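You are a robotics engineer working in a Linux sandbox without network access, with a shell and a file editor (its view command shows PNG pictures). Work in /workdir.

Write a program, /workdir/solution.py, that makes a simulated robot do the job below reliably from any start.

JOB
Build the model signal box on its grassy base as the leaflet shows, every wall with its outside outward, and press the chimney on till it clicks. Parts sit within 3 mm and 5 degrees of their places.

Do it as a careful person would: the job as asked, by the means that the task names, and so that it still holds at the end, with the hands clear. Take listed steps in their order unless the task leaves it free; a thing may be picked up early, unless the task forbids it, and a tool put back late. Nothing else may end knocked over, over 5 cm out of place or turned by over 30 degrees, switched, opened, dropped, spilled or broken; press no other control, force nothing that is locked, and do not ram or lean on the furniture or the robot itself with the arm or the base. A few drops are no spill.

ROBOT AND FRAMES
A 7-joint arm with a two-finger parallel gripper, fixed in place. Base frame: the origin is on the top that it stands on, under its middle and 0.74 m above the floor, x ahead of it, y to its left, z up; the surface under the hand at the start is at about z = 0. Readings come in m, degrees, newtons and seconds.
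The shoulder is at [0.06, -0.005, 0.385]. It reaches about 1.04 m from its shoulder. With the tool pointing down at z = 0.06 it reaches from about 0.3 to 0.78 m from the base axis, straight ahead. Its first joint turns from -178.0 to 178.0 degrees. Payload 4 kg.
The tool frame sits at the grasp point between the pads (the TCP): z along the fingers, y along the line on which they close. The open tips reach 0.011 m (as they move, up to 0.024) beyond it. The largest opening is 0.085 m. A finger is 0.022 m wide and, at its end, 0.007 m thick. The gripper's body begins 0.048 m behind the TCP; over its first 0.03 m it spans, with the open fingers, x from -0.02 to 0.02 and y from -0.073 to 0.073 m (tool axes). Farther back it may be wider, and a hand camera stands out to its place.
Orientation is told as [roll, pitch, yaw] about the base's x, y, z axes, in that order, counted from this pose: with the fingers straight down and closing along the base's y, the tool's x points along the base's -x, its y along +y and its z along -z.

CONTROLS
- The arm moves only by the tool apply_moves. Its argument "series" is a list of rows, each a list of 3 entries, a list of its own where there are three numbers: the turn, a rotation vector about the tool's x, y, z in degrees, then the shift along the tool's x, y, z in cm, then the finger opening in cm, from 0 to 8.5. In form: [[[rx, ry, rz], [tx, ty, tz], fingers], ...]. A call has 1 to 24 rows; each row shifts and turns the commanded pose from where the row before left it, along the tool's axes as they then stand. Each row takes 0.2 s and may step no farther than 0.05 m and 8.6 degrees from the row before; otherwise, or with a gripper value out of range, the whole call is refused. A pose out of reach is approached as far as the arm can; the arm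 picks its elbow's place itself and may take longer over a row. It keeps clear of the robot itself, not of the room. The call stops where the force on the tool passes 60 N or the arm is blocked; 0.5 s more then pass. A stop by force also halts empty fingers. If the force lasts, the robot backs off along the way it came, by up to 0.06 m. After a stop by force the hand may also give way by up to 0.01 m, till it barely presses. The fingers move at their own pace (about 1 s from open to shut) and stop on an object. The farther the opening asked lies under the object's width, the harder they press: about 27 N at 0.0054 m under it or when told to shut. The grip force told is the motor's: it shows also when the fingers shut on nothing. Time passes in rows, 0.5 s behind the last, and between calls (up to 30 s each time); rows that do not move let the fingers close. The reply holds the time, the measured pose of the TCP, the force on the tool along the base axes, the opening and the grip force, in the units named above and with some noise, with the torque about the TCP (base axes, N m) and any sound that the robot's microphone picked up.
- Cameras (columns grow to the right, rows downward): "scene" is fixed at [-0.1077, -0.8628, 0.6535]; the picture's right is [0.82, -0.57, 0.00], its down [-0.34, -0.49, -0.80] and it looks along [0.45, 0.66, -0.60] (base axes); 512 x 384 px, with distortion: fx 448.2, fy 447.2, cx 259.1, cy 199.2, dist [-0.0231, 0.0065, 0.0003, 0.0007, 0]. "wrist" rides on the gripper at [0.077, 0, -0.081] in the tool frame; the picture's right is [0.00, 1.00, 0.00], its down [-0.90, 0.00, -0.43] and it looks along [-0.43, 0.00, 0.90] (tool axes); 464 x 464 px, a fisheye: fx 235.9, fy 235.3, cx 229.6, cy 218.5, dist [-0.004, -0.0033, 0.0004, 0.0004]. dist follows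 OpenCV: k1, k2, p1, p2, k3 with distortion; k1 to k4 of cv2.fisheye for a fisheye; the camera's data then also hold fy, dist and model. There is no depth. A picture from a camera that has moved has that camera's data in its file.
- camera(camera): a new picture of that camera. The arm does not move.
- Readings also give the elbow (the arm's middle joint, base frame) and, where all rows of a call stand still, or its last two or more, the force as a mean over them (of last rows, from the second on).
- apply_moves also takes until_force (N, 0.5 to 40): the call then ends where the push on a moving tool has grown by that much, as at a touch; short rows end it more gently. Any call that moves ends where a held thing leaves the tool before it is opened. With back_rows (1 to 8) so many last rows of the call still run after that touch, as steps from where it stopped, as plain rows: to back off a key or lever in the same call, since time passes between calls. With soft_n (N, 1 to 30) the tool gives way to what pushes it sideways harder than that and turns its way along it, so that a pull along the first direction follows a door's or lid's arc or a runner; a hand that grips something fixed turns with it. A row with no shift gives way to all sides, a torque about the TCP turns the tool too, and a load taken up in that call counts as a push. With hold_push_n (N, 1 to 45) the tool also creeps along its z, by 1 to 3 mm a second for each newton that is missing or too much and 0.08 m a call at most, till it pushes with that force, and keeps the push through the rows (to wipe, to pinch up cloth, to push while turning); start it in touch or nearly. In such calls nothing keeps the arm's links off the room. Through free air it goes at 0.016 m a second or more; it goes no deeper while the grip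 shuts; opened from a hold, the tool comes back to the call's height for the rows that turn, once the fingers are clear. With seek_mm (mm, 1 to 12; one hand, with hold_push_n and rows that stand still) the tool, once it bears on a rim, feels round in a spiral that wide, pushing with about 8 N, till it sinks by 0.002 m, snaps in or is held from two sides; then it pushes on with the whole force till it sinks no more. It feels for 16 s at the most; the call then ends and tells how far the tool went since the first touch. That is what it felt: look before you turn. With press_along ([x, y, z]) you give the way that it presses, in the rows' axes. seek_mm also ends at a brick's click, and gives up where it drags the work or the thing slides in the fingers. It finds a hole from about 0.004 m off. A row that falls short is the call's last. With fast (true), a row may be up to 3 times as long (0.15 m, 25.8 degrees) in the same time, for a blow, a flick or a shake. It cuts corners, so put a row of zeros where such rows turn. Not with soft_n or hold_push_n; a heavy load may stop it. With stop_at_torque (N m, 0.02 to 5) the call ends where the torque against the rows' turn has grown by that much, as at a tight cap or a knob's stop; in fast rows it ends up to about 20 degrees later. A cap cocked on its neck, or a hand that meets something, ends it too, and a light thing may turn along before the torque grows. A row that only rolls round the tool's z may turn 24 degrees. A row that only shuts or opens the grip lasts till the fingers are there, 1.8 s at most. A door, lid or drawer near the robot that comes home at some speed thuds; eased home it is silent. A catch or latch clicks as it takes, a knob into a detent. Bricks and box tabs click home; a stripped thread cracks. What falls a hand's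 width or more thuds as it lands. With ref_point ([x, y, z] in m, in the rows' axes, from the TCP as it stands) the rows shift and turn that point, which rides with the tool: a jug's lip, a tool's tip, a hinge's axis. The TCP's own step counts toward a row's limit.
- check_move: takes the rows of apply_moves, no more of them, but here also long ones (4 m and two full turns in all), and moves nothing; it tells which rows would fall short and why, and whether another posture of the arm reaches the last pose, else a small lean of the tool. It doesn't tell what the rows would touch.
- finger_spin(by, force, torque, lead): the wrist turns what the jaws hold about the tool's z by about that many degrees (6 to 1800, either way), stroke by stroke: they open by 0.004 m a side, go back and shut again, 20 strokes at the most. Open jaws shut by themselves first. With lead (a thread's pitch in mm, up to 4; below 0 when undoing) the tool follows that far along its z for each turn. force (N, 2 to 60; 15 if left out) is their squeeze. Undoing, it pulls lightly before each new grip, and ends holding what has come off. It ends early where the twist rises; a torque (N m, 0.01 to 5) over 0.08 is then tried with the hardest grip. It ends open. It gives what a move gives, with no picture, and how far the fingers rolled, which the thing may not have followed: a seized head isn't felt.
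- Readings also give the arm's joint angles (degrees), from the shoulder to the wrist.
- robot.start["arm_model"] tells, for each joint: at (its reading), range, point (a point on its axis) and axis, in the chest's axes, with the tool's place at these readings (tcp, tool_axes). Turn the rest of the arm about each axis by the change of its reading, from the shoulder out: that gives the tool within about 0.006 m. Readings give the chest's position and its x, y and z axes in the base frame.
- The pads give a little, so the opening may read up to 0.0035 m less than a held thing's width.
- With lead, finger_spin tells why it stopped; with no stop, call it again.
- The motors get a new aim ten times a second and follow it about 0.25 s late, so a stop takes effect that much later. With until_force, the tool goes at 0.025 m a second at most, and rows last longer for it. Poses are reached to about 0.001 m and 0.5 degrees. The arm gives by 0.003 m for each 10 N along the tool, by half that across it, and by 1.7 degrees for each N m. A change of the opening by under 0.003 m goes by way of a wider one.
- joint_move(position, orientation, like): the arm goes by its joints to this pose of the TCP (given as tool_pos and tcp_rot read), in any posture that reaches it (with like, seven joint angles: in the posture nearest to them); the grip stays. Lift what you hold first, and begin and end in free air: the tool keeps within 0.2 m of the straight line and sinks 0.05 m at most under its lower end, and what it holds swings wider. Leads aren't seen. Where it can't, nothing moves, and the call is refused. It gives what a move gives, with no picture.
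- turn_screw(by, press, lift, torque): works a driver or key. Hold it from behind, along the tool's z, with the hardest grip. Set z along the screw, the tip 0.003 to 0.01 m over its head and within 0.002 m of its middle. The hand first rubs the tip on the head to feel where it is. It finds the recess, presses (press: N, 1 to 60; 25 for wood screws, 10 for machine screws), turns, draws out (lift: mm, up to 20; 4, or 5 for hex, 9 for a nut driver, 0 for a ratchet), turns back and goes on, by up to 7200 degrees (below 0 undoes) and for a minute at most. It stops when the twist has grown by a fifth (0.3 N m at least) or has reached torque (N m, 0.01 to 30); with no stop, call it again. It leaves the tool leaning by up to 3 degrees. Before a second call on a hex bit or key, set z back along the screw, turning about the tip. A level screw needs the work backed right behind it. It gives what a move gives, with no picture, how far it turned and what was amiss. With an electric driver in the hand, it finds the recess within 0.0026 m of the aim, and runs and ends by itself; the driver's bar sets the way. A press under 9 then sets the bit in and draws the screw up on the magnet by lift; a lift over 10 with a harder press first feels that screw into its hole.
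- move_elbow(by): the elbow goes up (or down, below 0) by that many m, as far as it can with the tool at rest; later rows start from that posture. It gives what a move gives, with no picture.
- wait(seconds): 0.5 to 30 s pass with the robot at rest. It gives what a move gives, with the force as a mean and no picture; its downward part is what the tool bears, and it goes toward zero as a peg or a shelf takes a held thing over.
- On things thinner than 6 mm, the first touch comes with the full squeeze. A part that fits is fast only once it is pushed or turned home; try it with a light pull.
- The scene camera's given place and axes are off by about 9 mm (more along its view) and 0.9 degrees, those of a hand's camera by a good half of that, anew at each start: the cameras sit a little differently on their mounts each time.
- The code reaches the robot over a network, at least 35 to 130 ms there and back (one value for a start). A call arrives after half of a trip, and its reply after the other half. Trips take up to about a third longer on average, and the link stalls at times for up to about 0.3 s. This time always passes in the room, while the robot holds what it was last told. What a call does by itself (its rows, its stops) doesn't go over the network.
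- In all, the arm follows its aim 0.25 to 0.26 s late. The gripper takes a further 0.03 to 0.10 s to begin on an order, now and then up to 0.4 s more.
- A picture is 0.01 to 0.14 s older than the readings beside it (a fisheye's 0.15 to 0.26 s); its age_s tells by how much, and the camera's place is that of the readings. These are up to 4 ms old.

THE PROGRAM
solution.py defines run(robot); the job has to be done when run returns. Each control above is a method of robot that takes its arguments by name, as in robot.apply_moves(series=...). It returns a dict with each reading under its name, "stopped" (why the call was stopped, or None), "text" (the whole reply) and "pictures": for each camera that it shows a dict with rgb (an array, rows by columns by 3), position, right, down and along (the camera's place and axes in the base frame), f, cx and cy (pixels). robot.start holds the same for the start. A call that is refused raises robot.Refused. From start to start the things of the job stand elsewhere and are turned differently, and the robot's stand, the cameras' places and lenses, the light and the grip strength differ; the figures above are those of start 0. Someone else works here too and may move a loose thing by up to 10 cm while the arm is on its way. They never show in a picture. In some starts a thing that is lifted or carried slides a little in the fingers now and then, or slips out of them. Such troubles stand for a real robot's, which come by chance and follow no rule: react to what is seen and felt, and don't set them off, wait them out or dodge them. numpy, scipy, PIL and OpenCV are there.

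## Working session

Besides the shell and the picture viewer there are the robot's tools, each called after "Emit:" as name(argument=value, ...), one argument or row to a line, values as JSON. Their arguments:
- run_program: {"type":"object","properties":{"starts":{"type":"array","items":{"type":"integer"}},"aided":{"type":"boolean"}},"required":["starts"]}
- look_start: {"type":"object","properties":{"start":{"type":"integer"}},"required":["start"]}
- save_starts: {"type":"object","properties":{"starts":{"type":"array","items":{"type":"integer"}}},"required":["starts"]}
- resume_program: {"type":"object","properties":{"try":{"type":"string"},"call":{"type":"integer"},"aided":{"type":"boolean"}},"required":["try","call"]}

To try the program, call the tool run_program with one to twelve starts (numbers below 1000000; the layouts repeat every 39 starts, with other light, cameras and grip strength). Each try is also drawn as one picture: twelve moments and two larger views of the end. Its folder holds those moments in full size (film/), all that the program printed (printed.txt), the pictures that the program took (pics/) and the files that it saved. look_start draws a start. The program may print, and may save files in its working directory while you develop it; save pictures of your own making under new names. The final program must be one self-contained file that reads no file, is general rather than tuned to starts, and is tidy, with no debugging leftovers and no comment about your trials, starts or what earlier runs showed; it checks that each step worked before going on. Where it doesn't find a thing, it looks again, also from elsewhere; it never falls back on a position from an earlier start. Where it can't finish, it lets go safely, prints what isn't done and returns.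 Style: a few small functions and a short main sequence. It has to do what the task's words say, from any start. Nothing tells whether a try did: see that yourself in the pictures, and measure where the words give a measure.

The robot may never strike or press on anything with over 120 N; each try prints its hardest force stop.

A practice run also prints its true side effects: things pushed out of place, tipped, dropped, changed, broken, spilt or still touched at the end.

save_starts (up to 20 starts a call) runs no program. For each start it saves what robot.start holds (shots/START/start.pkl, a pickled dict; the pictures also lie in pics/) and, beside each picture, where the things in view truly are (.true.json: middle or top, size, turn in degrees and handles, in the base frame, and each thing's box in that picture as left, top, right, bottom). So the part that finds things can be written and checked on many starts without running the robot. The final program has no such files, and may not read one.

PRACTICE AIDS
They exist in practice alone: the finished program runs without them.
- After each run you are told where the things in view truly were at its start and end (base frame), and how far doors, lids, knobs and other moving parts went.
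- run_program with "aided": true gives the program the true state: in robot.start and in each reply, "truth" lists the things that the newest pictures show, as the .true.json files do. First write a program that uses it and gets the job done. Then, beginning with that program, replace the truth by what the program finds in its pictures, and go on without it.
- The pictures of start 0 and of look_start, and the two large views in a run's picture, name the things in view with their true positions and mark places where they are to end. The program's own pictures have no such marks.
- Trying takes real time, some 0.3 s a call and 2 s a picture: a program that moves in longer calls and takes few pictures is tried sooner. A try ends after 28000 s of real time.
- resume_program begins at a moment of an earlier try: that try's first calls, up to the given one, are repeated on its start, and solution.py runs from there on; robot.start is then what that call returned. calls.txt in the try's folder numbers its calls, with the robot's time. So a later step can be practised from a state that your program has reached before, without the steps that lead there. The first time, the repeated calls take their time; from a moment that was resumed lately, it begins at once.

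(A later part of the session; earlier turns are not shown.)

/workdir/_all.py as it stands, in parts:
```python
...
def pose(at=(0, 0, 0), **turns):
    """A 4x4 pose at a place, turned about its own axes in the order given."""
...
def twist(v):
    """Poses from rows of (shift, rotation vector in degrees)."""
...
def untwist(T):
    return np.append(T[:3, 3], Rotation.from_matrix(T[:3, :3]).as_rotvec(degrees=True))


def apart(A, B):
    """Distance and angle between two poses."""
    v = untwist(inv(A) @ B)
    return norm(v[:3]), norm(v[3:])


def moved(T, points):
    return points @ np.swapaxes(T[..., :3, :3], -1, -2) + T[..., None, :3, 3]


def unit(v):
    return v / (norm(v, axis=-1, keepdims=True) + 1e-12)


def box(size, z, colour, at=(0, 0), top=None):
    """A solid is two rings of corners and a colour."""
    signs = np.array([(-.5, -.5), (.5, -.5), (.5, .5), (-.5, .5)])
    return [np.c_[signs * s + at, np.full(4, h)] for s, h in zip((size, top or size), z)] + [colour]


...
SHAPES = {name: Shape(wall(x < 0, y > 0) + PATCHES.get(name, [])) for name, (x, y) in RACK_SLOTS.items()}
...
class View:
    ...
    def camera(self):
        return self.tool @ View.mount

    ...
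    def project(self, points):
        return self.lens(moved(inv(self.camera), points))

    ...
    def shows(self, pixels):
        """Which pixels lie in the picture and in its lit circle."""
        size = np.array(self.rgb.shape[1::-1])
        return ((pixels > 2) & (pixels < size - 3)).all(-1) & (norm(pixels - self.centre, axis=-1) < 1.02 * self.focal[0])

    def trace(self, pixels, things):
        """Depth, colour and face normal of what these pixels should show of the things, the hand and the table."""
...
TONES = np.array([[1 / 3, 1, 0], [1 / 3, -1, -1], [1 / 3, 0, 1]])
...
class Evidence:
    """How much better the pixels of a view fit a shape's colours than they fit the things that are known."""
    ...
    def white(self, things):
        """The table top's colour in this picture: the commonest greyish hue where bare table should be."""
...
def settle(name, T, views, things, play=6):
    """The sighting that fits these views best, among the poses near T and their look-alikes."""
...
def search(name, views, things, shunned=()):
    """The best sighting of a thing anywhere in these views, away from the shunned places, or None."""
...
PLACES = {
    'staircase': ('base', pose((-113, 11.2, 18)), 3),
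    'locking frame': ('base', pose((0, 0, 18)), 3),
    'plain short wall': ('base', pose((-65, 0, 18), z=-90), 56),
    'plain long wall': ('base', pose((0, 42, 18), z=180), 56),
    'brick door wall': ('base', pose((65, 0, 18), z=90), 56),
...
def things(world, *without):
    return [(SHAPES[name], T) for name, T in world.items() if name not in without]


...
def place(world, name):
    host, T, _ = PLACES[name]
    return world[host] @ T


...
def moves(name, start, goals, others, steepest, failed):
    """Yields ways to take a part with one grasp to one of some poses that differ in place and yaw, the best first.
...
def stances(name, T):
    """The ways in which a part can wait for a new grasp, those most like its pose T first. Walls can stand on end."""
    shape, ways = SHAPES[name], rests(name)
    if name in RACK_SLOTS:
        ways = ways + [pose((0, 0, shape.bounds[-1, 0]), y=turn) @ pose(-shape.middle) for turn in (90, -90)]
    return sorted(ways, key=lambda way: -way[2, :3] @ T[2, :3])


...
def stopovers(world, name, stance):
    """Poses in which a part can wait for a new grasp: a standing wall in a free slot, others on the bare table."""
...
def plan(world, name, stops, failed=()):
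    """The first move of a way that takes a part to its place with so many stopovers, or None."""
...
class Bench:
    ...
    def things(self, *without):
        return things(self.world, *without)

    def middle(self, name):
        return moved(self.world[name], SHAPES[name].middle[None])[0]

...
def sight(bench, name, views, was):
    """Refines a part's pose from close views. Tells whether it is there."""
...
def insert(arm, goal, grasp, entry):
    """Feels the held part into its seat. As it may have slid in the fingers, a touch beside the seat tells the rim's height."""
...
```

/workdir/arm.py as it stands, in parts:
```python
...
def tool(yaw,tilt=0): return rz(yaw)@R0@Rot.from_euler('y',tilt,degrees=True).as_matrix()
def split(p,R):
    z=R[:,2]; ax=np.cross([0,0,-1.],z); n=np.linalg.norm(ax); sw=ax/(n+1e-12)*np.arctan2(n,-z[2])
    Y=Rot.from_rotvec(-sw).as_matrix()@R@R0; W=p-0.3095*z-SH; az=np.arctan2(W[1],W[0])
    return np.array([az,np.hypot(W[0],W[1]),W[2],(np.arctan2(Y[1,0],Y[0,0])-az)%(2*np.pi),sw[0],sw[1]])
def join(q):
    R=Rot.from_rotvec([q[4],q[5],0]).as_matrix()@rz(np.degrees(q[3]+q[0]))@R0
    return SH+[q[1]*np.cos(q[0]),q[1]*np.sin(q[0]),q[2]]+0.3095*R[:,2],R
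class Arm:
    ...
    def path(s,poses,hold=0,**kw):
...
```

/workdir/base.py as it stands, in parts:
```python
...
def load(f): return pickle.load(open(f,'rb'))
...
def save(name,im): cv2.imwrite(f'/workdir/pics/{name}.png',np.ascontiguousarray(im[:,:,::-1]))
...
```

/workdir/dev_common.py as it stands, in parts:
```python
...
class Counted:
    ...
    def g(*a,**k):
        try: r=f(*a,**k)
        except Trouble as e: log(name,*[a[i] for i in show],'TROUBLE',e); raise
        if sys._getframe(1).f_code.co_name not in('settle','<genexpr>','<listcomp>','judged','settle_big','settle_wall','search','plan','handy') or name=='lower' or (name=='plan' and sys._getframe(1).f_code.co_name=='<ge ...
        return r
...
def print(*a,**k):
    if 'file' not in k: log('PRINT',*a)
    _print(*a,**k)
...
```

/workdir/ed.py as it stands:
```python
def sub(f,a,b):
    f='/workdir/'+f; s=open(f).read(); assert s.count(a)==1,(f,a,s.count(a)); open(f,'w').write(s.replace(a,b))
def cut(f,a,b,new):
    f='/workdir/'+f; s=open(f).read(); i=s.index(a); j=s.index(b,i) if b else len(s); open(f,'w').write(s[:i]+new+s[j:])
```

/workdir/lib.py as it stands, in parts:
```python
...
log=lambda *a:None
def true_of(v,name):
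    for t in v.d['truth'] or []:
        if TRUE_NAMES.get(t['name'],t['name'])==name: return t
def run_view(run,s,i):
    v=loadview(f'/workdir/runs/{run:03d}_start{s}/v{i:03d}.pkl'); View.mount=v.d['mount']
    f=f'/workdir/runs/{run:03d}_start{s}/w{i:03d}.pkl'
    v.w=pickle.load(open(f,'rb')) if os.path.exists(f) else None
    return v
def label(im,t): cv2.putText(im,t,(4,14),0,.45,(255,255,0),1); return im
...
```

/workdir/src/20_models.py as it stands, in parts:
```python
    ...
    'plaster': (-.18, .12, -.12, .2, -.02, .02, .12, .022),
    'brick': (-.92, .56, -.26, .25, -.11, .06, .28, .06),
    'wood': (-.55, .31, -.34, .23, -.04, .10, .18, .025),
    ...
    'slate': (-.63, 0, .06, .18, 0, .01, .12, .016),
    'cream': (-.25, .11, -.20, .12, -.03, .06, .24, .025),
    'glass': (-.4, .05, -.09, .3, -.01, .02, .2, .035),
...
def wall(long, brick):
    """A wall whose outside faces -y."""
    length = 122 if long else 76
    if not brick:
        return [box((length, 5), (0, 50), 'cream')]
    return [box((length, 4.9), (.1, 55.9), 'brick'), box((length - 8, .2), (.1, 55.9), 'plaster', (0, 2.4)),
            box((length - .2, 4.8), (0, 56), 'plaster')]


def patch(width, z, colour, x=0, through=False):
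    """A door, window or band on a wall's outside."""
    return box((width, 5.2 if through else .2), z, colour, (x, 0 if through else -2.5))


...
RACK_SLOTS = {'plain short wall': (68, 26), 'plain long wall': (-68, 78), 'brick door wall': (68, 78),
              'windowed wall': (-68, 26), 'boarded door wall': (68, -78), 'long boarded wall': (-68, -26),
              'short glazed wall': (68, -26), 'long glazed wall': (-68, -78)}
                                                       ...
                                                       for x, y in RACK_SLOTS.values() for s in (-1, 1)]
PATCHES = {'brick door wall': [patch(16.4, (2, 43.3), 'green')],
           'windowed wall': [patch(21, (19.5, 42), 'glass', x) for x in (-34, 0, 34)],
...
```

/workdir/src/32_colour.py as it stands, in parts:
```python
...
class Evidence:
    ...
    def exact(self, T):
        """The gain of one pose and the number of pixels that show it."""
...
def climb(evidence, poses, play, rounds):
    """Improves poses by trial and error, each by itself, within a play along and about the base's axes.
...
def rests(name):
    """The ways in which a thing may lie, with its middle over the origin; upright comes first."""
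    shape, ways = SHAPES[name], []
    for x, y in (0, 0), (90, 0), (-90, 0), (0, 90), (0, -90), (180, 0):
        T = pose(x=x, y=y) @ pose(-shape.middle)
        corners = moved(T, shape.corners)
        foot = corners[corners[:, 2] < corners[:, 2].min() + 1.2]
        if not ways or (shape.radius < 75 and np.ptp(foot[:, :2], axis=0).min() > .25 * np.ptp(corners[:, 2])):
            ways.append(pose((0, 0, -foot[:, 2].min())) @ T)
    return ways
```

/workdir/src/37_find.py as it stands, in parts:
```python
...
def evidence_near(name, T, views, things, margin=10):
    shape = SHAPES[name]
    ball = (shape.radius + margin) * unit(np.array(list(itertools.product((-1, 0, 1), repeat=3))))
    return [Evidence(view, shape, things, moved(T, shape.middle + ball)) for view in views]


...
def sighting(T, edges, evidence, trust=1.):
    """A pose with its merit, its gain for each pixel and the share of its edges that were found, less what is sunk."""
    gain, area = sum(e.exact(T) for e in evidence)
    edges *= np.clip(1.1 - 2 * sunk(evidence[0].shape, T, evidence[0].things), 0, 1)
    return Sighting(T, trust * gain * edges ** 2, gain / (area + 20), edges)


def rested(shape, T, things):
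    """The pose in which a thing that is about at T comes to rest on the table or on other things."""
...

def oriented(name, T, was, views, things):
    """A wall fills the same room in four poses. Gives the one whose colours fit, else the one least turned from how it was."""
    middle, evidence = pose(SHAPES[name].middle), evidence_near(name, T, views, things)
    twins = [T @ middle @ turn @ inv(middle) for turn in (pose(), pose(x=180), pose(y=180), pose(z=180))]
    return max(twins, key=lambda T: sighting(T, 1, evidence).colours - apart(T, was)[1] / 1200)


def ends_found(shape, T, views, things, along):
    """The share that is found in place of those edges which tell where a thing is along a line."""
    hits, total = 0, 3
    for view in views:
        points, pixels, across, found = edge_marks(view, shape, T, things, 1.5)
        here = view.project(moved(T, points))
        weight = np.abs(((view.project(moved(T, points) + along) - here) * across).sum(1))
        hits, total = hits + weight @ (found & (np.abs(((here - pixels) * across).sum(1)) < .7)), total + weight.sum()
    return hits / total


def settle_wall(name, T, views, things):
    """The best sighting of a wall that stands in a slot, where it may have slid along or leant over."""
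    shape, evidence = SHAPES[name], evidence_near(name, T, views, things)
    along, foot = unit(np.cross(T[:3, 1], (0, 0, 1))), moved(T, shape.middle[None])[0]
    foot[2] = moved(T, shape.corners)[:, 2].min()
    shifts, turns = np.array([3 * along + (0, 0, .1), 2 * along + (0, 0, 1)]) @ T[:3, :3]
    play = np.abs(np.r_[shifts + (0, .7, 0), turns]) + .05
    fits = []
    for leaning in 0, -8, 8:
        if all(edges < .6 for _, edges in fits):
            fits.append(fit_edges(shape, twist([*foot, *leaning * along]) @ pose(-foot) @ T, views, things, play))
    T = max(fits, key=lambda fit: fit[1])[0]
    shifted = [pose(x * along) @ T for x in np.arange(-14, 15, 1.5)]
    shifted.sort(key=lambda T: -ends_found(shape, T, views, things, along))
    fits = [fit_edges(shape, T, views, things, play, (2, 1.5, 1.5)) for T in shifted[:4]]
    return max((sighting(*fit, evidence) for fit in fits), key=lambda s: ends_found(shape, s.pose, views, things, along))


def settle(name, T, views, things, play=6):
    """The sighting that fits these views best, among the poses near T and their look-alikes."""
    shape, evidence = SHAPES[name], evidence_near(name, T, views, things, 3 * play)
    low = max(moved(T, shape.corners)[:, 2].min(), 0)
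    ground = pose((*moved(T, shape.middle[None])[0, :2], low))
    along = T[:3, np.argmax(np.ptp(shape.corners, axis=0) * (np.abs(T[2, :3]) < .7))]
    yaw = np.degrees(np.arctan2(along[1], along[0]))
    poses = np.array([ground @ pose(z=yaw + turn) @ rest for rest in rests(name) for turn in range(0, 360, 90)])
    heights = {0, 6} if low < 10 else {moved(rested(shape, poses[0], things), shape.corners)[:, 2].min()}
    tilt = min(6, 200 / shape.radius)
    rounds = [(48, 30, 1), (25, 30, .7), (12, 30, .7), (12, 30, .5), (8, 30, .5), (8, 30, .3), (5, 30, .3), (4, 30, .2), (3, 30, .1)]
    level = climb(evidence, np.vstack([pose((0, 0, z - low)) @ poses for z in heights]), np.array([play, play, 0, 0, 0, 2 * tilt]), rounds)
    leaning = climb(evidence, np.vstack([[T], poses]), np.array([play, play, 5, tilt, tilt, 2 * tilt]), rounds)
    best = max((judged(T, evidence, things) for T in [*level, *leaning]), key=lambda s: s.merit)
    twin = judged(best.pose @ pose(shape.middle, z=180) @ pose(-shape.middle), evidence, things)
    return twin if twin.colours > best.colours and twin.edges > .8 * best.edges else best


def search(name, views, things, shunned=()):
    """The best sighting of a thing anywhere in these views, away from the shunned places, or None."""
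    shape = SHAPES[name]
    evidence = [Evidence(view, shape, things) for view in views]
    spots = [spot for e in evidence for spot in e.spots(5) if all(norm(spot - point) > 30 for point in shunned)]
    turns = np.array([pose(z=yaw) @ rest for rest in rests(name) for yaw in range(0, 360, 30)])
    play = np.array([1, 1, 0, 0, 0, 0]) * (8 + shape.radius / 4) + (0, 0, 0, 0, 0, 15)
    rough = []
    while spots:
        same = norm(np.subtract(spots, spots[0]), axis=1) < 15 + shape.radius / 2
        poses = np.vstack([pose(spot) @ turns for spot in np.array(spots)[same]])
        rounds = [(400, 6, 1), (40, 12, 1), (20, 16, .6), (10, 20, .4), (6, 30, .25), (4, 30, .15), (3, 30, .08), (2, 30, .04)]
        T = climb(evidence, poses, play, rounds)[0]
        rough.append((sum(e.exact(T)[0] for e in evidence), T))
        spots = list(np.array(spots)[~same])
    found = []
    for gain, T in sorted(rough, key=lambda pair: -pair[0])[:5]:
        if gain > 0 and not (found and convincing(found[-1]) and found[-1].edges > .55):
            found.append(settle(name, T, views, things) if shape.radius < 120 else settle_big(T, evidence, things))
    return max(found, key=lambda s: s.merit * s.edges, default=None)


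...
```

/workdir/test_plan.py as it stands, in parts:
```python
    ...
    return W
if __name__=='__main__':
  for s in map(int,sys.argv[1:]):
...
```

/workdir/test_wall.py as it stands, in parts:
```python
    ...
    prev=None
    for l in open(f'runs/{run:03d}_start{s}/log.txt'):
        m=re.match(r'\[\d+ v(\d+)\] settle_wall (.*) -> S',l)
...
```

```bash
cd /workdir && python - <<'E'
from lib import *
n='brick door wall'; v=run_view(23,17,214); W=v.d['world']; T=W[n]
for st in stances(n,T):
    t0=time.time(); waits=stopovers(W,n,st); mv=list(itertools.islice(moves(n,T,waits,things(W,n),62,()),3))
    print(untwist(st),len(waits),[(untwist(m.grasp).round(),m.width) for m in mv[:1]],round(time.time()-t0,1))
    for m in mv[:2]: print('   next',[bool(plan({**W,n:m.goal},n,k)) for k in range(3)], untwist(m.goal))
print(untwist(W['base']),untwist(W['leaflet']),untwist(W['rack']),untwist(place(W,n)))
print(plan({**W,n:W['rack']@pose((68,78,6))},n,0) is not None)
for k in PLACES:
    if k in W and PLACES[k][0] in W: print(k,np.round(apart(W[k],place(W,k)),1),end='; ')
E
```

```text
[  0.  -28.    2.5 -90.   -0.   -0. ] 0 [] 0.0
[-28.     0.05  38.     0.    90.     0.  ] 6 [] 2.4
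[ 28.     0.05  38.    -0.   -90.    -0.  ] 6 [] 1.8
[0.   0.05 0.   0.   0.   0.  ] 6 [] 0.3
[ 0.  28.   2.6 90.   0.   0. ] 0 [] 0.0
[294.79  44.1    0.     0.     0.   -89.96] [574.9   80.11   0.     0.     0.   -88.96] [284.79 368.4    0.    -0.    -0.   -90.47] [294.83 -20.9   18.     0.     0.     0.04]
True
staircase [0.3 0.3]; locking frame [0.8 0.1]; plain short wall [0.9 0.2]; plain long wall [0.6 0.1]; brick door wall [327.8 125.3]; windowed wall [396.6   0.5]; floor [227.9  55.8]; stove [129.6  73.2]; lever frame [312.4 124.4]; boarded door wall [441.9  34.1]; long boarded wall [581.1 123.9]; short glazed wall [521.9 146.2]; long glazed wall [651.   56.3]; roof [262. 123.]; chimney [215.2 138.1]; 
```

```bash
cd /workdir && cp -r src src_old6 && cat > test_fallen.py <<'E'
from lib import *
def events(run,s):
    ev=[(int(m[1]),m[2]) for m in re.finditer(r'\[\d+ v(\d+)\] (?:SABOTAGE|PRINT) (.*? wall)(?: \[|: it has slipped)',open(f'runs/{run:03d}_start{s}/log.txt').read())]
    if (run,s)==(23,17): ev+=[(155,'brick door wall'),(97,'plain long wall'),(146,'plain long wall')]
    for i0,n in sorted(set(ev)):
        t0=None; sv=[]; cl=[]
        for i in range(i0+1,i0+30):
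            if not os.path.exists(f'runs/{run:03d}_start{s}/v{i:03d}.pkl'): break
            v=run_view(run,s,i); v.i=i; t=true_of(v,n)
            if v.d['load'] or (t and t0 and norm(np.subtract(t['centre'],t0['centre']))>.003): break
            t0=t0 or t
            if v.tool[2,3]>300: sv.append(v)
            elif t and norm(v.camera[:3,3]-np.array(t['centre'])*1000)<260: cl.append(v)
        if t0: yield n,t0,sv[:6],cl
def err(n,T,t):
    tilt=np.degrees(np.arccos(np.clip(T[2,2],-1,1)))
    return f"d{norm(moved(T,SHAPES[n].middle[None])[0]-np.array(t['centre'])*1000):.1f} t{abs(abs(tilt-90)-abs(t['tilt']-90)):.0f}"
if __name__=='__main__':
  for a in sys.argv[1:]:
    run,s=map(int,a.split(':'))
    for n,t,sv,cl in events(run,s):
        if t['tilt']<15: continue
        W=(sv or cl)[-1].d['world']; O=things(W,n); t0=time.time(); out=f"{s} v{(sv or cl)[0].i} {n[:13]} z{t['foot_top_z']} tilt {t['tilt']}:"
        f=search(n,sv or cl[:2],O)
        if f:
            out+=f' search {err(n,f.pose,t)} e{f.edges:.2f} c{f.colours:.1f}'
            for k in 1,2:
                if len(cl)>=k: g=settle(n,f.pose,cl[:k],O); out+=f' | {k}: {err(n,g.pose,t)} e{g.edges:.2f} c{g.colours:.1f}'
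        print(out,f'{time.time()-t0:.0f}s',flush=True)
E
(python test_fallen.py 23:0 23:2 23:17 23:31 16:26 > /tmp/a.txt 2>&1 &  python test_fallen.py 23:20 23:24 > /tmp/b.txt 2>&1; wait); cat /tmp/a.txt /tmp/b.txt | cut -c1-170
```

```text
0 v20 plain short w z[0.0, 0.005] tilt 90: search d83.5 t90 e0.67 c1.8 | 1: d77.6 t0 e0.00 c-1.5 | 2: d79.9 t81 e0.38 c1.9 11s
0 v49 plain long wa z[0.0, 0.012] tilt 94: search d1.3 t0 e0.60 c3.4 | 1: d2.1 t4 e0.78 c3.3 | 2: d0.6 t0 e0.51 c3.2 11s
0 v73 windowed wall z[0.0, 0.005] tilt 90: search d0.8 t0 e0.63 c3.0 | 1: d3.2 t0 e0.53 c2.3 | 2: d2.4 t0 e0.56 c2.4 11s
2 v24 plain short w z[0.0, 0.023] tilt 109: search d1.8 t2 e0.82 c3.2 | 1: d2.0 t0 e0.83 c3.3 | 2: d0.9 t0 e0.58 c2.9 12s
17 v22 plain short w z[0.0, 0.028] tilt 115: search d3.7 t7 e0.53 c1.5 | 1: d2.2 t2 e0.74 c1.3 | 2: d0.3 t1 e0.62 c1.3 11s
17 v66 plain long wa z[0.0, 0.024] tilt 90: search d0.9 t0 e0.74 c3.4 | 1: d2.7 t0 e0.59 c2.9 | 2: d0.4 t0 e0.68 c3.1 12s
17 v98 plain long wa z[0.006, 0.067] tilt 90: search d9.1 t2 e0.42 c2.1 | 1: d20.1 t0 e0.52 c2.2 | 2: d7.7 t1 e0.43 c2.1 7s
17 v147 plain long wa z[0.015, 0.02] tilt 90: search d8.4 t0 e0.43 c2.5 | 1: d18.8 t0 e0.56 c2.7 | 2: d15.7 t0 e0.61 c2.5 5s
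17 v159 brick door wa z[0.0, 0.014] tilt 99: search d1.2 t0 e0.72 c3.2 | 1: d0.2 t0 e0.74 c3.4 | 2: d0.8 t0 e0.60 c3.3 12s
31 v22 plain short w z[0.005, 0.027] tilt 88: search d0.8 t1 e0.69 c3.5 | 1: d4.0 t0 e0.78 c3.2 | 2: d2.4 t1 e0.64 c3.4 12s
31 v41 plain long wa z[0.005, 0.03] tilt 80: search d1.6 t0 e0.73 c3.4 | 1: d1.0 t0 e0.42 c3.2 | 2: d0.8 t0 e0.57 c3.1 13s
31 v63 brick door wa z[0.0, 0.038] tilt 128: 4s
26 v32 windowed wall z[0.0, 0.012] tilt 93: search d0.7 t0 e0.58 c3.2 | 1: d1.3 t0 e0.62 c2.8 | 2: d0.5 t0 e0.65 c3.0 11s
20 v20 plain short w z[0.015, 0.02] tilt 90: search d6.8 t11 e0.40 c0.4 | 1: d25.4 t0 e0.00 c-0.4 | 2: d20.8 t0 e0.00 c-0.6 24s
20 v53 plain long wa z[0.0, 0.033] tilt 80: search d0.6 t0 e0.76 c3.3 | 1: d0.5 t1 e0.54 c3.2 | 2: d0.4 t0 e0.58 c3.2 12s
20 v77 windowed wall z[0.0, 0.012] tilt 95: search d0.5 t0 e0.54 c2.9 | 1: d4.6 t1 e0.65 c2.6 | 2: d1.0 t1 e0.56 c2.8 14s
24 v30 plain short w z[0.017, 0.057] tilt 51: search d3.0 t1 e0.72 c3.1 | 1: d8.6 t1 e0.27 c3.1 | 2: d0.7 t1 e0.58 c3.4 12s
24 v69 brick door wa z[0.015, 0.02] tilt 90: 4s
24 v94 windowed wall z[0.0, 0.025] tilt 95: search d1.0 t1 e0.57 c2.9 | 1: d0.7 t1 e0.45 c2.9 | 2: d2.2 t1 e0.54 c2.6 11s
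24 v152 long boarded  z[0.014, 0.024] tilt 92: search d0.6 t0 e0.85 c1.5 | 1: d6.8 t0 e0.68 c1.8 | 2: d0.8 t0 e0.63 c2.1 12s
24 v171 short glazed  z[0.015, 0.02] tilt 90: search d8.1 t2 e0.38 c0.4 | 1: d6.6 t3 e0.61 c1.4 | 2: d1.2 t0 e0.61 c1.3 25s
```

```bash
cd /workdir && cat > v_fallen.py <<'E'
from test_fallen import *
ims=[]
for s,i0 in (0,20),(20,20),(24,69),(24,171),(31,63):
    for n,t,sv,cl in events(23,s):
        if sv and sv[0].i==i0:
            c=np.array(t['centre'])*1000; vs=sorted([v for v in sv if v.shows(v.project(c[None]))[0]],key=lambda v:norm(v.camera[:3,3]-c))[:2]
            for v in vs:
                u=np.clip(v.project(c[None])[0].round().astype(int),55,408); W=v.d['world']
                im=cv2.resize(v.rgb[u[1]-55:u[1]+55,u[0]-55:u[0]+55],(280,280),interpolation=cv2.INTER_CUBIC)
                e=Evidence(v,SHAPES[n],things(W,n)); g=e.gain[np.unique(SHAPES[n].colours)].max(0).reshape(e.pixels.shape[:2]); g=cv2.resize(g,(464,464),interpolation=0)
                g=cv2.resize(g[u[1]-55:u[1]+55,u[0]-55:u[0]+55],(280,280),interpolation=0); g=np.uint8(np.clip(np.dstack([g,g*0,-g])*60,0,255))
                ims.append((label(im,f'{s} {v.i} {n}'),g))
save('a',np.vstack([np.hstack([p[k] for p in ims[j::2]]) for j in (0,1) for k in (0,1)]))
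E
python v_fallen.py
```

```text
(no output)
```

View /workdir/pics/a.png

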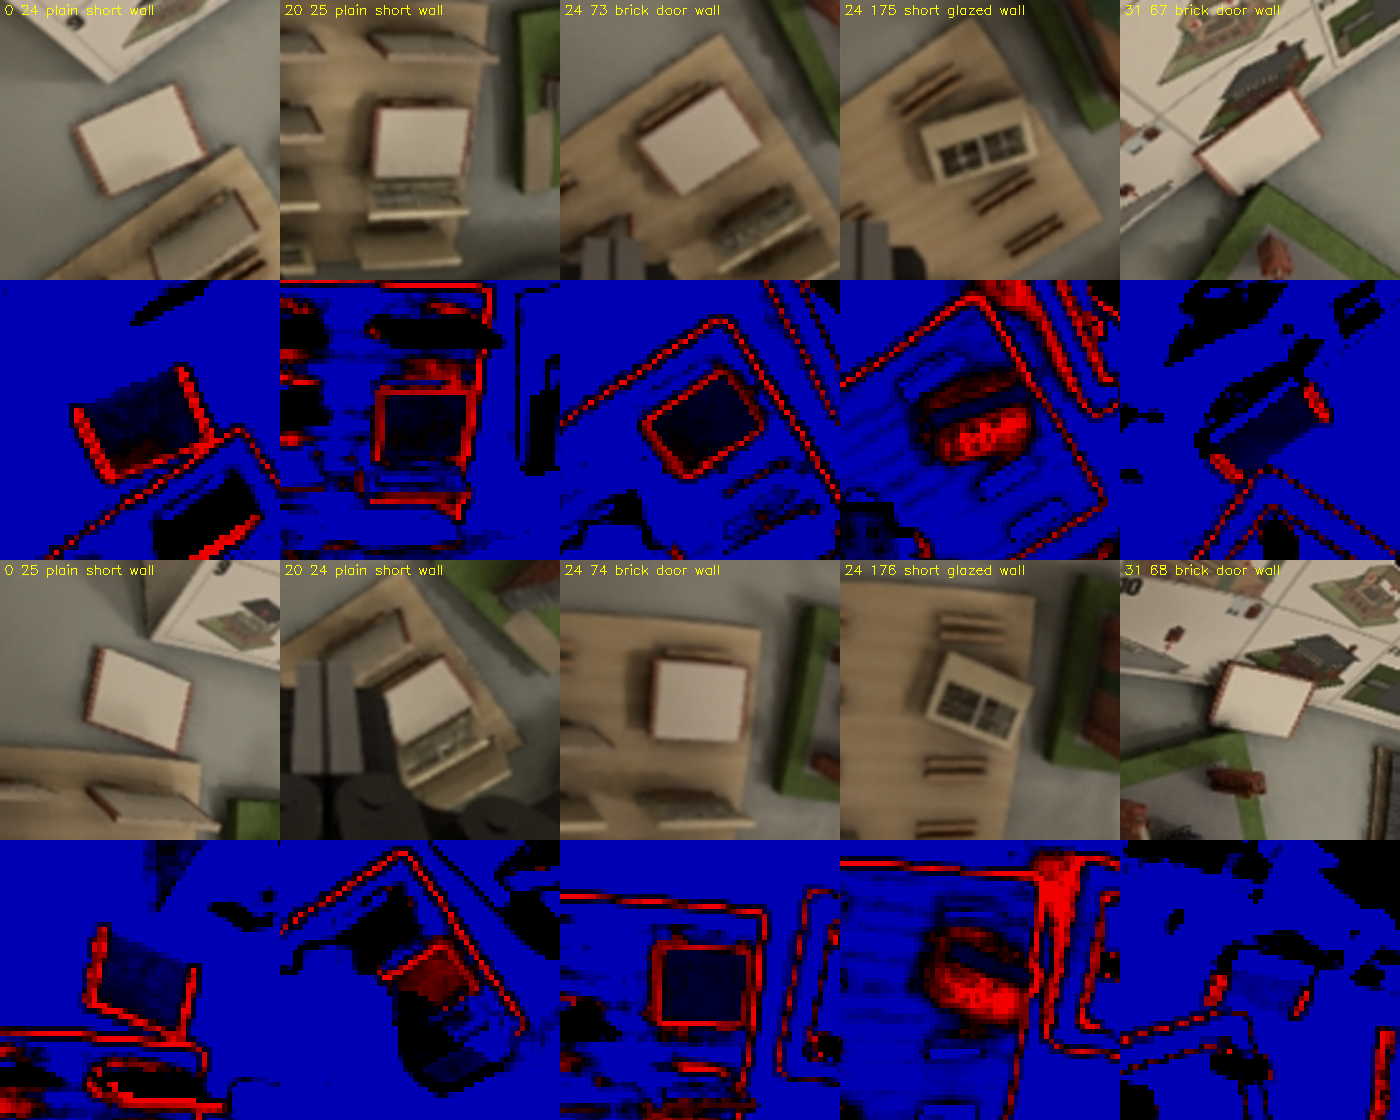

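```bash
cd /workdir && cat > /tmp/t.py <<'E'
import sys; sys.path.insert(0,'/workdir')
from test_fallen import *
def tone(v,px,W):
    wh=Evidence.white(type('e',(),dict(view=v))(),things(W)); rgb=cv2.remap(cv2.blur(v.rgb,(3,3)).astype(np.float32),np.float32(px)[None],None,cv2.INTER_LINEAR)[0]
    return np.log(rgb/wh+.05)@TONES
for s,i0 in (0,20),(20,20),(24,69),(31,63),(17,22),(24,152):
    for n,t,sv,cl in events(23,s):
        if sv and sv[0].i==i0:
            c=np.array(t['centre'])*1000; P=c+np.array([(0,0,2),(8,8,2),(-8,8,2),(8,-8,2),(-8,-8,2)])
            print(s,n,[np.median(tone(v,v.project(P),v.d['world']),0).round(2).tolist() for v in sv+cl[:2] if v.shows(v.project(c[None]))[0] and norm(v.camera[:3,3]-c)<560][:5])
# standing walls by face
acc=collections.defaultdict(list)
for s in 7,18,19,25,27,29,33,37:
    for i in range(10,len(glob.glob(f'runs/016_start{s}/v*.pkl')),3):
        v=run_view(16,s,i); W=v.d['world']
        for n in 'plain long wall','plain short wall','long boarded wall':
            if n not in W: continue
            T=W[n]; eye=v.camera[:3,3]
            for k,p,nrm in ('in',(20,2.5,35),(0,1,0)),('top',(20,0,SHAPES[n].bounds[-1,2]),(0,0,1)),('out',(0,-2.5,35),(0,-1,0)):
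                P=moved(T,np.array([p],float)); px=v.project(P); d=norm(P[0]-eye)
                if v.shows(px)[0] and d<(200 if k=='top' else 330) and unit(eye-P[0])@T[:3,:3]@nrm>.4 and v.trace(px,things(W,n))[0][0]>d: acc[n,k].append(tone(v,px,W)[0])
for k,a in acc.items(): print(k,len(a),np.median(a,0),np.std(a,0))
tex=pickle.load(open('tex.pkl','rb'))['plain long wall',-1]; print((np.nanmean(tex[30:90,96:160,0],0)*100).round())
E
python /tmp/t.py
```

```text
0 plain short wall [[0.16, 0.06, -0.02], [0.49, 0.04, -0.01], [0.5, 0.04, 0.0], [0.46, 0.03, -0.02]]
20 plain short wall [[0.36, 0.05, -0.04], [0.39, 0.05, -0.02], [0.35, 0.04, -0.02], [0.39, 0.05, -0.01]]
24 brick door wall [[-0.3, 0.04, 0.01], [0.43, 0.05, -0.02], [0.46, 0.05, 0.0], [0.39, 0.05, -0.02], [0.4, 0.05, -0.03]]
31 brick door wall [[0.23, 0.05, -0.03], [0.35, 0.05, -0.02], [0.53, 0.03, 0.01], [0.53, 0.03, -0.01], [0.55, 0.04, 0.01]]
17 plain short wall [[0.22, 0.06, -0.05], [0.26, 0.05, -0.05], [0.25, 0.06, -0.05]]
24 long boarded wall [[-0.35, 0.05, 0.01], [0.26, 0.08, -0.13], [0.31, 0.07, -0.12], [0.27, 0.07, -0.13], [0.06, 0.08, -0.16]]
('plain short wall', 'top') 21 [ 0.06  0.12 -0.09] [0.14 0.02 0.02]
('plain long wall', 'top') 27 [ 0.05  0.13 -0.1 ] [0.12 0.01 0.02]
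('long boarded wall', 'top') 36 [ 0.31  0.07 -0.13] [0.16 0.01 0.04]
('long boarded wall', 'in') 21 [-0.31  0.14 -0.22] [0.2  0.04 0.04]
('plain short wall', 'in') 12 [ 0.18  0.05 -0.03] [0.19 0.01 0.02]
('plain long wall', 'in') 4 [-0.21  0.06 -0.05] [0.09 0.   0.01]
('plain long wall', 'out') 2 [-1.55  0.47 -0.2 ] [0.02 0.02 0.  ]
('plain short wall', 'out') 1 [-1.77  0.46 -0.37] [0. 0. 0.]
[47. 47. 48. 50. 50. 48. 44. 40. 36. 32. 30. 29. 29. 28. 29. 28. 28. 29. 29. 29. 29. 29. 29. 29. 29. 29. 29. 29. 29. 29. 29. 29. 29. 29. 29. 29. 29. 29. 29. 29. 29. 29. 29. 29. 30. 30. 30. 30. 30.
 30. 30. 30. 31. 32. 33. 36. 42. 48. 52. 54. 55. 54. 52. 52.]
```

```bash
cd /workdir && cat > test_brick.py <<'E'
from lib import *
def courses(T,view):
    x,z=np.meshgrid(np.arange(-34,34,.5),np.arange(6,50,.25))
    pixels=view.project(moved(T,np.stack([x,0*x-2.5,z],-1)))
    face=cv2.remap(np.log(view.rgb[...,1]+np.float32(5)),np.float32(pixels),None,cv2.INTER_CUBIC)
    joints=np.abs(face-cv2.blur(face,(13,1)))
    a,b=np.gradient(np.median(face,1)),np.mean(np.minimum(joints,.2),1)
    return np.corrcoef(a,b-np.convolve(b,np.ones(25)/25,'same'))[0,1]
if __name__=='__main__':
  for run,s in [(23,s) for s in (0,2,17,20,24,31)]+[(16,7),(16,18),(16,25)]:
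    out=[]
    for m in re.finditer(r'v(\d+)\] (?:settle|settle_wall) (plain \w+ wall) -> S\(c(\S+) e(\S+) \[(.*?)\]',open(f'runs/{run:03d}_start{s}/log.txt').read()):
        i,n=int(m[1]),m[2]; v=run_view(run,s,i); T=twist(np.array(m[5].split(),float)); t=true_of(v,n); c=moved(T,SHAPES[n].middle[None])[0]
        if not t or float(m[4])<.45 or norm(c-np.array(t['centre'])*1000)>6 or (s==2 and i>40): continue
        cos=-T[:3,1]@unit(v.camera[:3,3]-c)
        if cos<.25: continue
        tilt=np.degrees(np.arccos(T[2,2])); ok='?' if abs(t['tilt']-90)<7 else '+' if (tilt>90)==(t['tilt']>90) else '-'
        out.append(f'v{i}{n[6]}{ok} cos{cos:.1f} {courses(T,v):.2f}')
    print(run,s,'; '.join(out))
E
python test_brick.py | cut -c1-520
```

```text
23 0 v47l+ cos0.6 -0.90; v57l? cos0.9 0.70; v60l? cos0.6 -0.75
23 2 
23 17 v20s+ cos0.7 0.69; v40s- cos0.7 -0.73; v64l+ cos0.6 -0.81; v74l? cos1.0 0.59; v81l? cos1.0 -0.59; v149l? cos1.0 0.60; v152l? cos0.7 -0.64
23 20 v51l+ cos0.7 -0.85; v61l+ cos0.9 -0.77
23 24 v53l+ cos0.6 -0.90
23 31 v20s+ cos0.7 0.74; v30s? cos1.0 -0.60; v32s? cos1.0 -0.61; v49l- cos1.0 0.62; v51l? cos1.0 -0.62; v54l? cos0.6 -0.74; v57l+ cos0.6 -0.86
16 7 
16 18 
16 25 
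```

```bash
cd /workdir && python - <<'E'
from ed import *
f='src/20_models.py'
sub(f,"    'brick': (-.92,","    'white': (.15, .05, -.03, .3, -.005, .015, .12, .02),\n    'soot': (-1.45, .47, -.2, .25, -.08, .05, .25, .05),\n    'brick': (-.92,")
sub(f,"'cream': (-.25, .11, -.20, .12, -.03, .06, .24, .025)","'cream': (-.1, .105, -.18, .26, -.033, .05, .16, .025)")
sub(f,"box((length - 8, .2), (.1, 55.9), 'plaster', (0, 2.4))","box((length - 8, .2), (.1, 55.9), 'white', (0, 2.4))")
sub(f,"PATCHES = {'brick door wall'","PATCHES = {'plain long wall': [patch(24, (.2, 55.8), 'soot')],\n           'brick door wall'")
f='src/32_colour.py'
cut(f,"    return ways\n",None,'''    return ways


@functools.cache
def lies(name):
    """The rests of a thing, and for a wall also the ways in which it may lean on something."""
    leaning = [pose(z=turn, x=slope) @ pose(z=-turn) @ way for way in rests(name)[1:] if name in RACK_SLOTS
               for turn in range(0, 360, 90) for slope in (20, 45)]
    return rests(name) + [pose((0, 0, -moved(T, SHAPES[name].corners)[:, 2].min())) @ T for T in leaning]
''')
f='src/37_find.py'
cut(f,"def oriented(","def ends_found",'''def courses(T, view):
    """Which way the upright joints on a brick wall's outside open, from -1 to 1; 0 if it is not in sight."""
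    x, z = np.meshgrid(np.arange(-34, 34, .5), np.arange(6, 50, .25))
    points = moved(T, np.stack([x, 0 * x - 2.5, z], -1))
    face = cv2.remap(np.log(view.rgb[..., 1] + np.float32(5)), np.float32(view.project(points)), None, cv2.INTER_CUBIC)
    joints = np.minimum(np.abs(face - cv2.blur(face, (13, 1))), .2).mean(1, keepdims=True)
    if unit(points.mean((0, 1)) - view.camera[:3, 3]) @ T[:3, 1] < .3 or not joints.any():
        return 0
    return np.corrcoef(np.gradient(np.median(face, 1)), (joints - cv2.blur(joints, (1, 25))).ravel())[0, 1]


def oriented(name, T, was, views, things):
    """A wall fills the same room in four poses. Gives the one whose looks fit, else the one least turned from how it was."""
    def merit(T):
        bricks = max((courses(T, view) for view in views), key=abs) * {'plain short wall': .3, 'plain long wall': -.3}.get(name, 0)
        return sighting(T, 1, evidence).colours + bricks - apart(T, was)[1] / 1200

    middle, evidence = pose(SHAPES[name].middle), evidence_near(name, T, views, things)
    return max((T @ middle @ turn @ inv(middle) for turn in (pose(), pose(x=180), pose(y=180), pose(z=180))), key=merit)


''')
sub(f,"for leaning in 0, -8, 8:","for leaning in 0, -10, 10, -7, 7, -3.5, 3.5, -13, 13:")
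cut(f,"    poses = np.array([ground @","    best = max((judged",'''    poses, slopes = (np.array([ground @ pose(z=yaw + turn) @ way for way in ways(name) for turn in range(0, 360, 90)])
                     for ways in (rests, lies))
    tops = [moved(rested(shape, pose((0, 0, z)) @ poses[-1], things), shape.corners)[:, 2].min() for z in (0, 12)]
    heights = {*np.round(tops), *([0, 6] if low < 10 else [])}
    tilt = min(6, 200 / shape.radius)
    rounds = [(96, 30, 1), (25, 30, .7), (12, 30, .7), (12, 30, .5), (8, 30, .5), (8, 30, .3), (5, 30, .3), (4, 30, .2), (3, 30, .1)]
    level = climb(evidence, np.vstack([pose((0, 0, z - low)) @ poses for z in heights]), np.array([play, play, 0, 0, 0, 2 * tilt]), rounds)
    leaning = climb(evidence, np.vstack([[T], slopes]), np.array([play, play, 5, tilt, tilt, 2 * tilt]), rounds)
''')
cut(f,"    spots = [spot for e in evidence","    found = []",'''    spots = [spot for e in evidence for spot in e.spots(5)]
    turns = np.array([pose(z=yaw) @ way for way in lies(name) for yaw in range(0, 360, 30)])
    play = np.array([1, 1, 0, 0, 0, 0]) * (8 + shape.radius / 4) + (0, 0, 0, 0, 0, 15)
    rough = []
    while spots:
        same = norm(np.subtract(spots, spots[0]), axis=1) < 15 + shape.radius / 2
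        poses = np.vstack([pose(spot) @ turns for spot in np.array(spots)[same]])
        rounds = [(3000, 1, 1), (300, 6, 1), (40, 12, 1), (20, 16, .6), (10, 20, .4), (6, 30, .25), (4, 30, .15), (3, 30, .08), (2, 30, .04)]
        T = climb(evidence, poses, play, rounds)[0]
        if all(norm(moved(T, shape.middle[None]) - point) > 18 for point in shunned):
            rough.append((sum(e.exact(T)[0] for e in evidence), T))
        spots = list(np.array(spots)[~same])
''')
sub('test_fallen.py',"f=search(n,sv or cl[:2],O)","f=search(n,sv or cl[:2],O,[moved(W[k],SHAPES[k].middle[None])[0] for k in RACK_SLOTS if k in W and k!=n])")
E
(python test_fallen.py 23:0 23:2 23:17 23:31 16:26 > /tmp/a.txt 2>&1 &  python test_fallen.py 23:20 23:24 > /tmp/b.txt 2>&1; wait); cat /tmp/a.txt /tmp/b.txt | cut -c1-170
```

```text
0 v20 plain short w z[0.0, 0.005] tilt 90: search d0.7 t0 e0.57 c3.0 | 1: d25.0 t90 e0.00 c0.0 | 2: d2.4 t0 e0.81 c3.4 11s
0 v49 plain long wa z[0.0, 0.012] tilt 94: search d1.2 t0 e0.62 c3.4 | 1: d2.1 t0 e0.72 c3.1 | 2: d0.4 t0 e0.55 c3.2 12s
0 v73 windowed wall z[0.0, 0.005] tilt 90: search d0.8 t0 e0.63 c3.0 | 1: d3.1 t0 e0.51 c2.3 | 2: d2.4 t0 e0.56 c2.4 12s
2 v24 plain short w z[0.0, 0.023] tilt 109: search d1.4 t0 e0.77 c3.2 | 1: d1.1 t0 e0.80 c3.3 | 2: d0.9 t0 e0.58 c2.9 12s
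17 v22 plain short w z[0.0, 0.028] tilt 115: search d1.3 t1 e0.61 c3.1 | 1: d0.6 t2 e0.56 c3.4 | 2: d1.7 t2 e0.46 c3.5 12s
17 v66 plain long wa z[0.0, 0.024] tilt 90: search d1.3 t0 e0.73 c3.4 | 1: d0.6 t0 e0.66 c3.1 | 2: d0.5 t0 e0.66 c3.1 12s
17 v98 plain long wa z[0.006, 0.067] tilt 90: search d1.1 t0 e0.53 c2.1 | 1: d2.4 t0 e0.54 c2.9 | 2: d0.8 t0 e0.63 c2.2 9s
17 v147 plain long wa z[0.015, 0.02] tilt 90: search d1.9 t0 e0.68 c2.0 | 1: d1.2 t0 e0.65 c1.9 | 2: d2.7 t0 e0.62 c1.9 5s
17 v159 brick door wa z[0.0, 0.014] tilt 99: search d1.2 t0 e0.72 c3.2 | 1: d0.2 t0 e0.75 c3.4 | 2: d0.3 t0 e0.61 c3.4 12s
31 v22 plain short w z[0.005, 0.027] tilt 88: search d0.8 t1 e0.71 c3.5 | 1: d4.1 t1 e0.78 c3.2 | 2: d2.4 t1 e0.65 c3.4 13s
31 v41 plain long wa z[0.005, 0.03] tilt 80: search d1.3 t0 e0.77 c3.4 | 1: d0.7 t0 e0.58 c3.2 | 2: d0.7 t0 e0.59 c3.1 13s
31 v63 brick door wa z[0.0, 0.038] tilt 128: search d1.7 t4 e0.61 c1.6 | 1: d4.1 t1 e0.65 c2.3 | 2: d0.6 t0 e0.75 c1.9 10s
26 v32 windowed wall z[0.0, 0.012] tilt 93: search d0.8 t0 e0.60 c2.9 | 1: d1.3 t0 e0.60 c2.8 | 2: d0.5 t0 e0.64 c3.0 11s
20 v20 plain short w z[0.015, 0.02] tilt 90: search d9.9 t0 e0.76 c3.0 | 1: d1.8 t1 e0.62 c3.2 | 2: d1.4 t0 e0.61 c3.5 13s
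20 v53 plain long wa z[0.0, 0.033] tilt 80: search d0.6 t0 e0.78 c3.2 | 1: d0.6 t1 e0.56 c3.2 | 2: d0.4 t0 e0.58 c3.2 13s
20 v77 windowed wall z[0.0, 0.012] tilt 95: search d0.8 t1 e0.49 c3.1 | 1: d0.8 t1 e0.59 c3.0 | 2: d0.9 t1 e0.54 c2.8 25s
24 v30 plain short w z[0.017, 0.057] tilt 51: search d3.0 t1 e0.72 c1.1 | 1: d12.3 t7 e0.58 c2.4 | 2: d1.8 t1 e0.54 c1.9 13s
24 v69 brick door wa z[0.015, 0.02] tilt 90: search d1.3 t0 e0.52 c3.0 | 1: d2.4 t3 e0.72 c3.4 | 2: d1.9 t0 e0.57 c3.3 27s
24 v94 windowed wall z[0.0, 0.025] tilt 95: search d1.0 t0 e0.59 c2.9 | 1: d3.7 t0 e0.50 c2.4 | 2: d1.9 t0 e0.52 c2.5 12s
24 v152 long boarded  z[0.014, 0.024] tilt 92: search d0.6 t0 e0.87 c2.3 | 1: d0.7 t0 e0.65 c2.7 | 2: d0.8 t0 e0.62 c2.6 12s
24 v171 short glazed  z[0.015, 0.02] tilt 90: search d1.2 t0 e0.83 c1.0 | 1: d1.4 t0 e0.71 c2.0 | 2: d1.2 t0 e0.61 c1.8 13s
```

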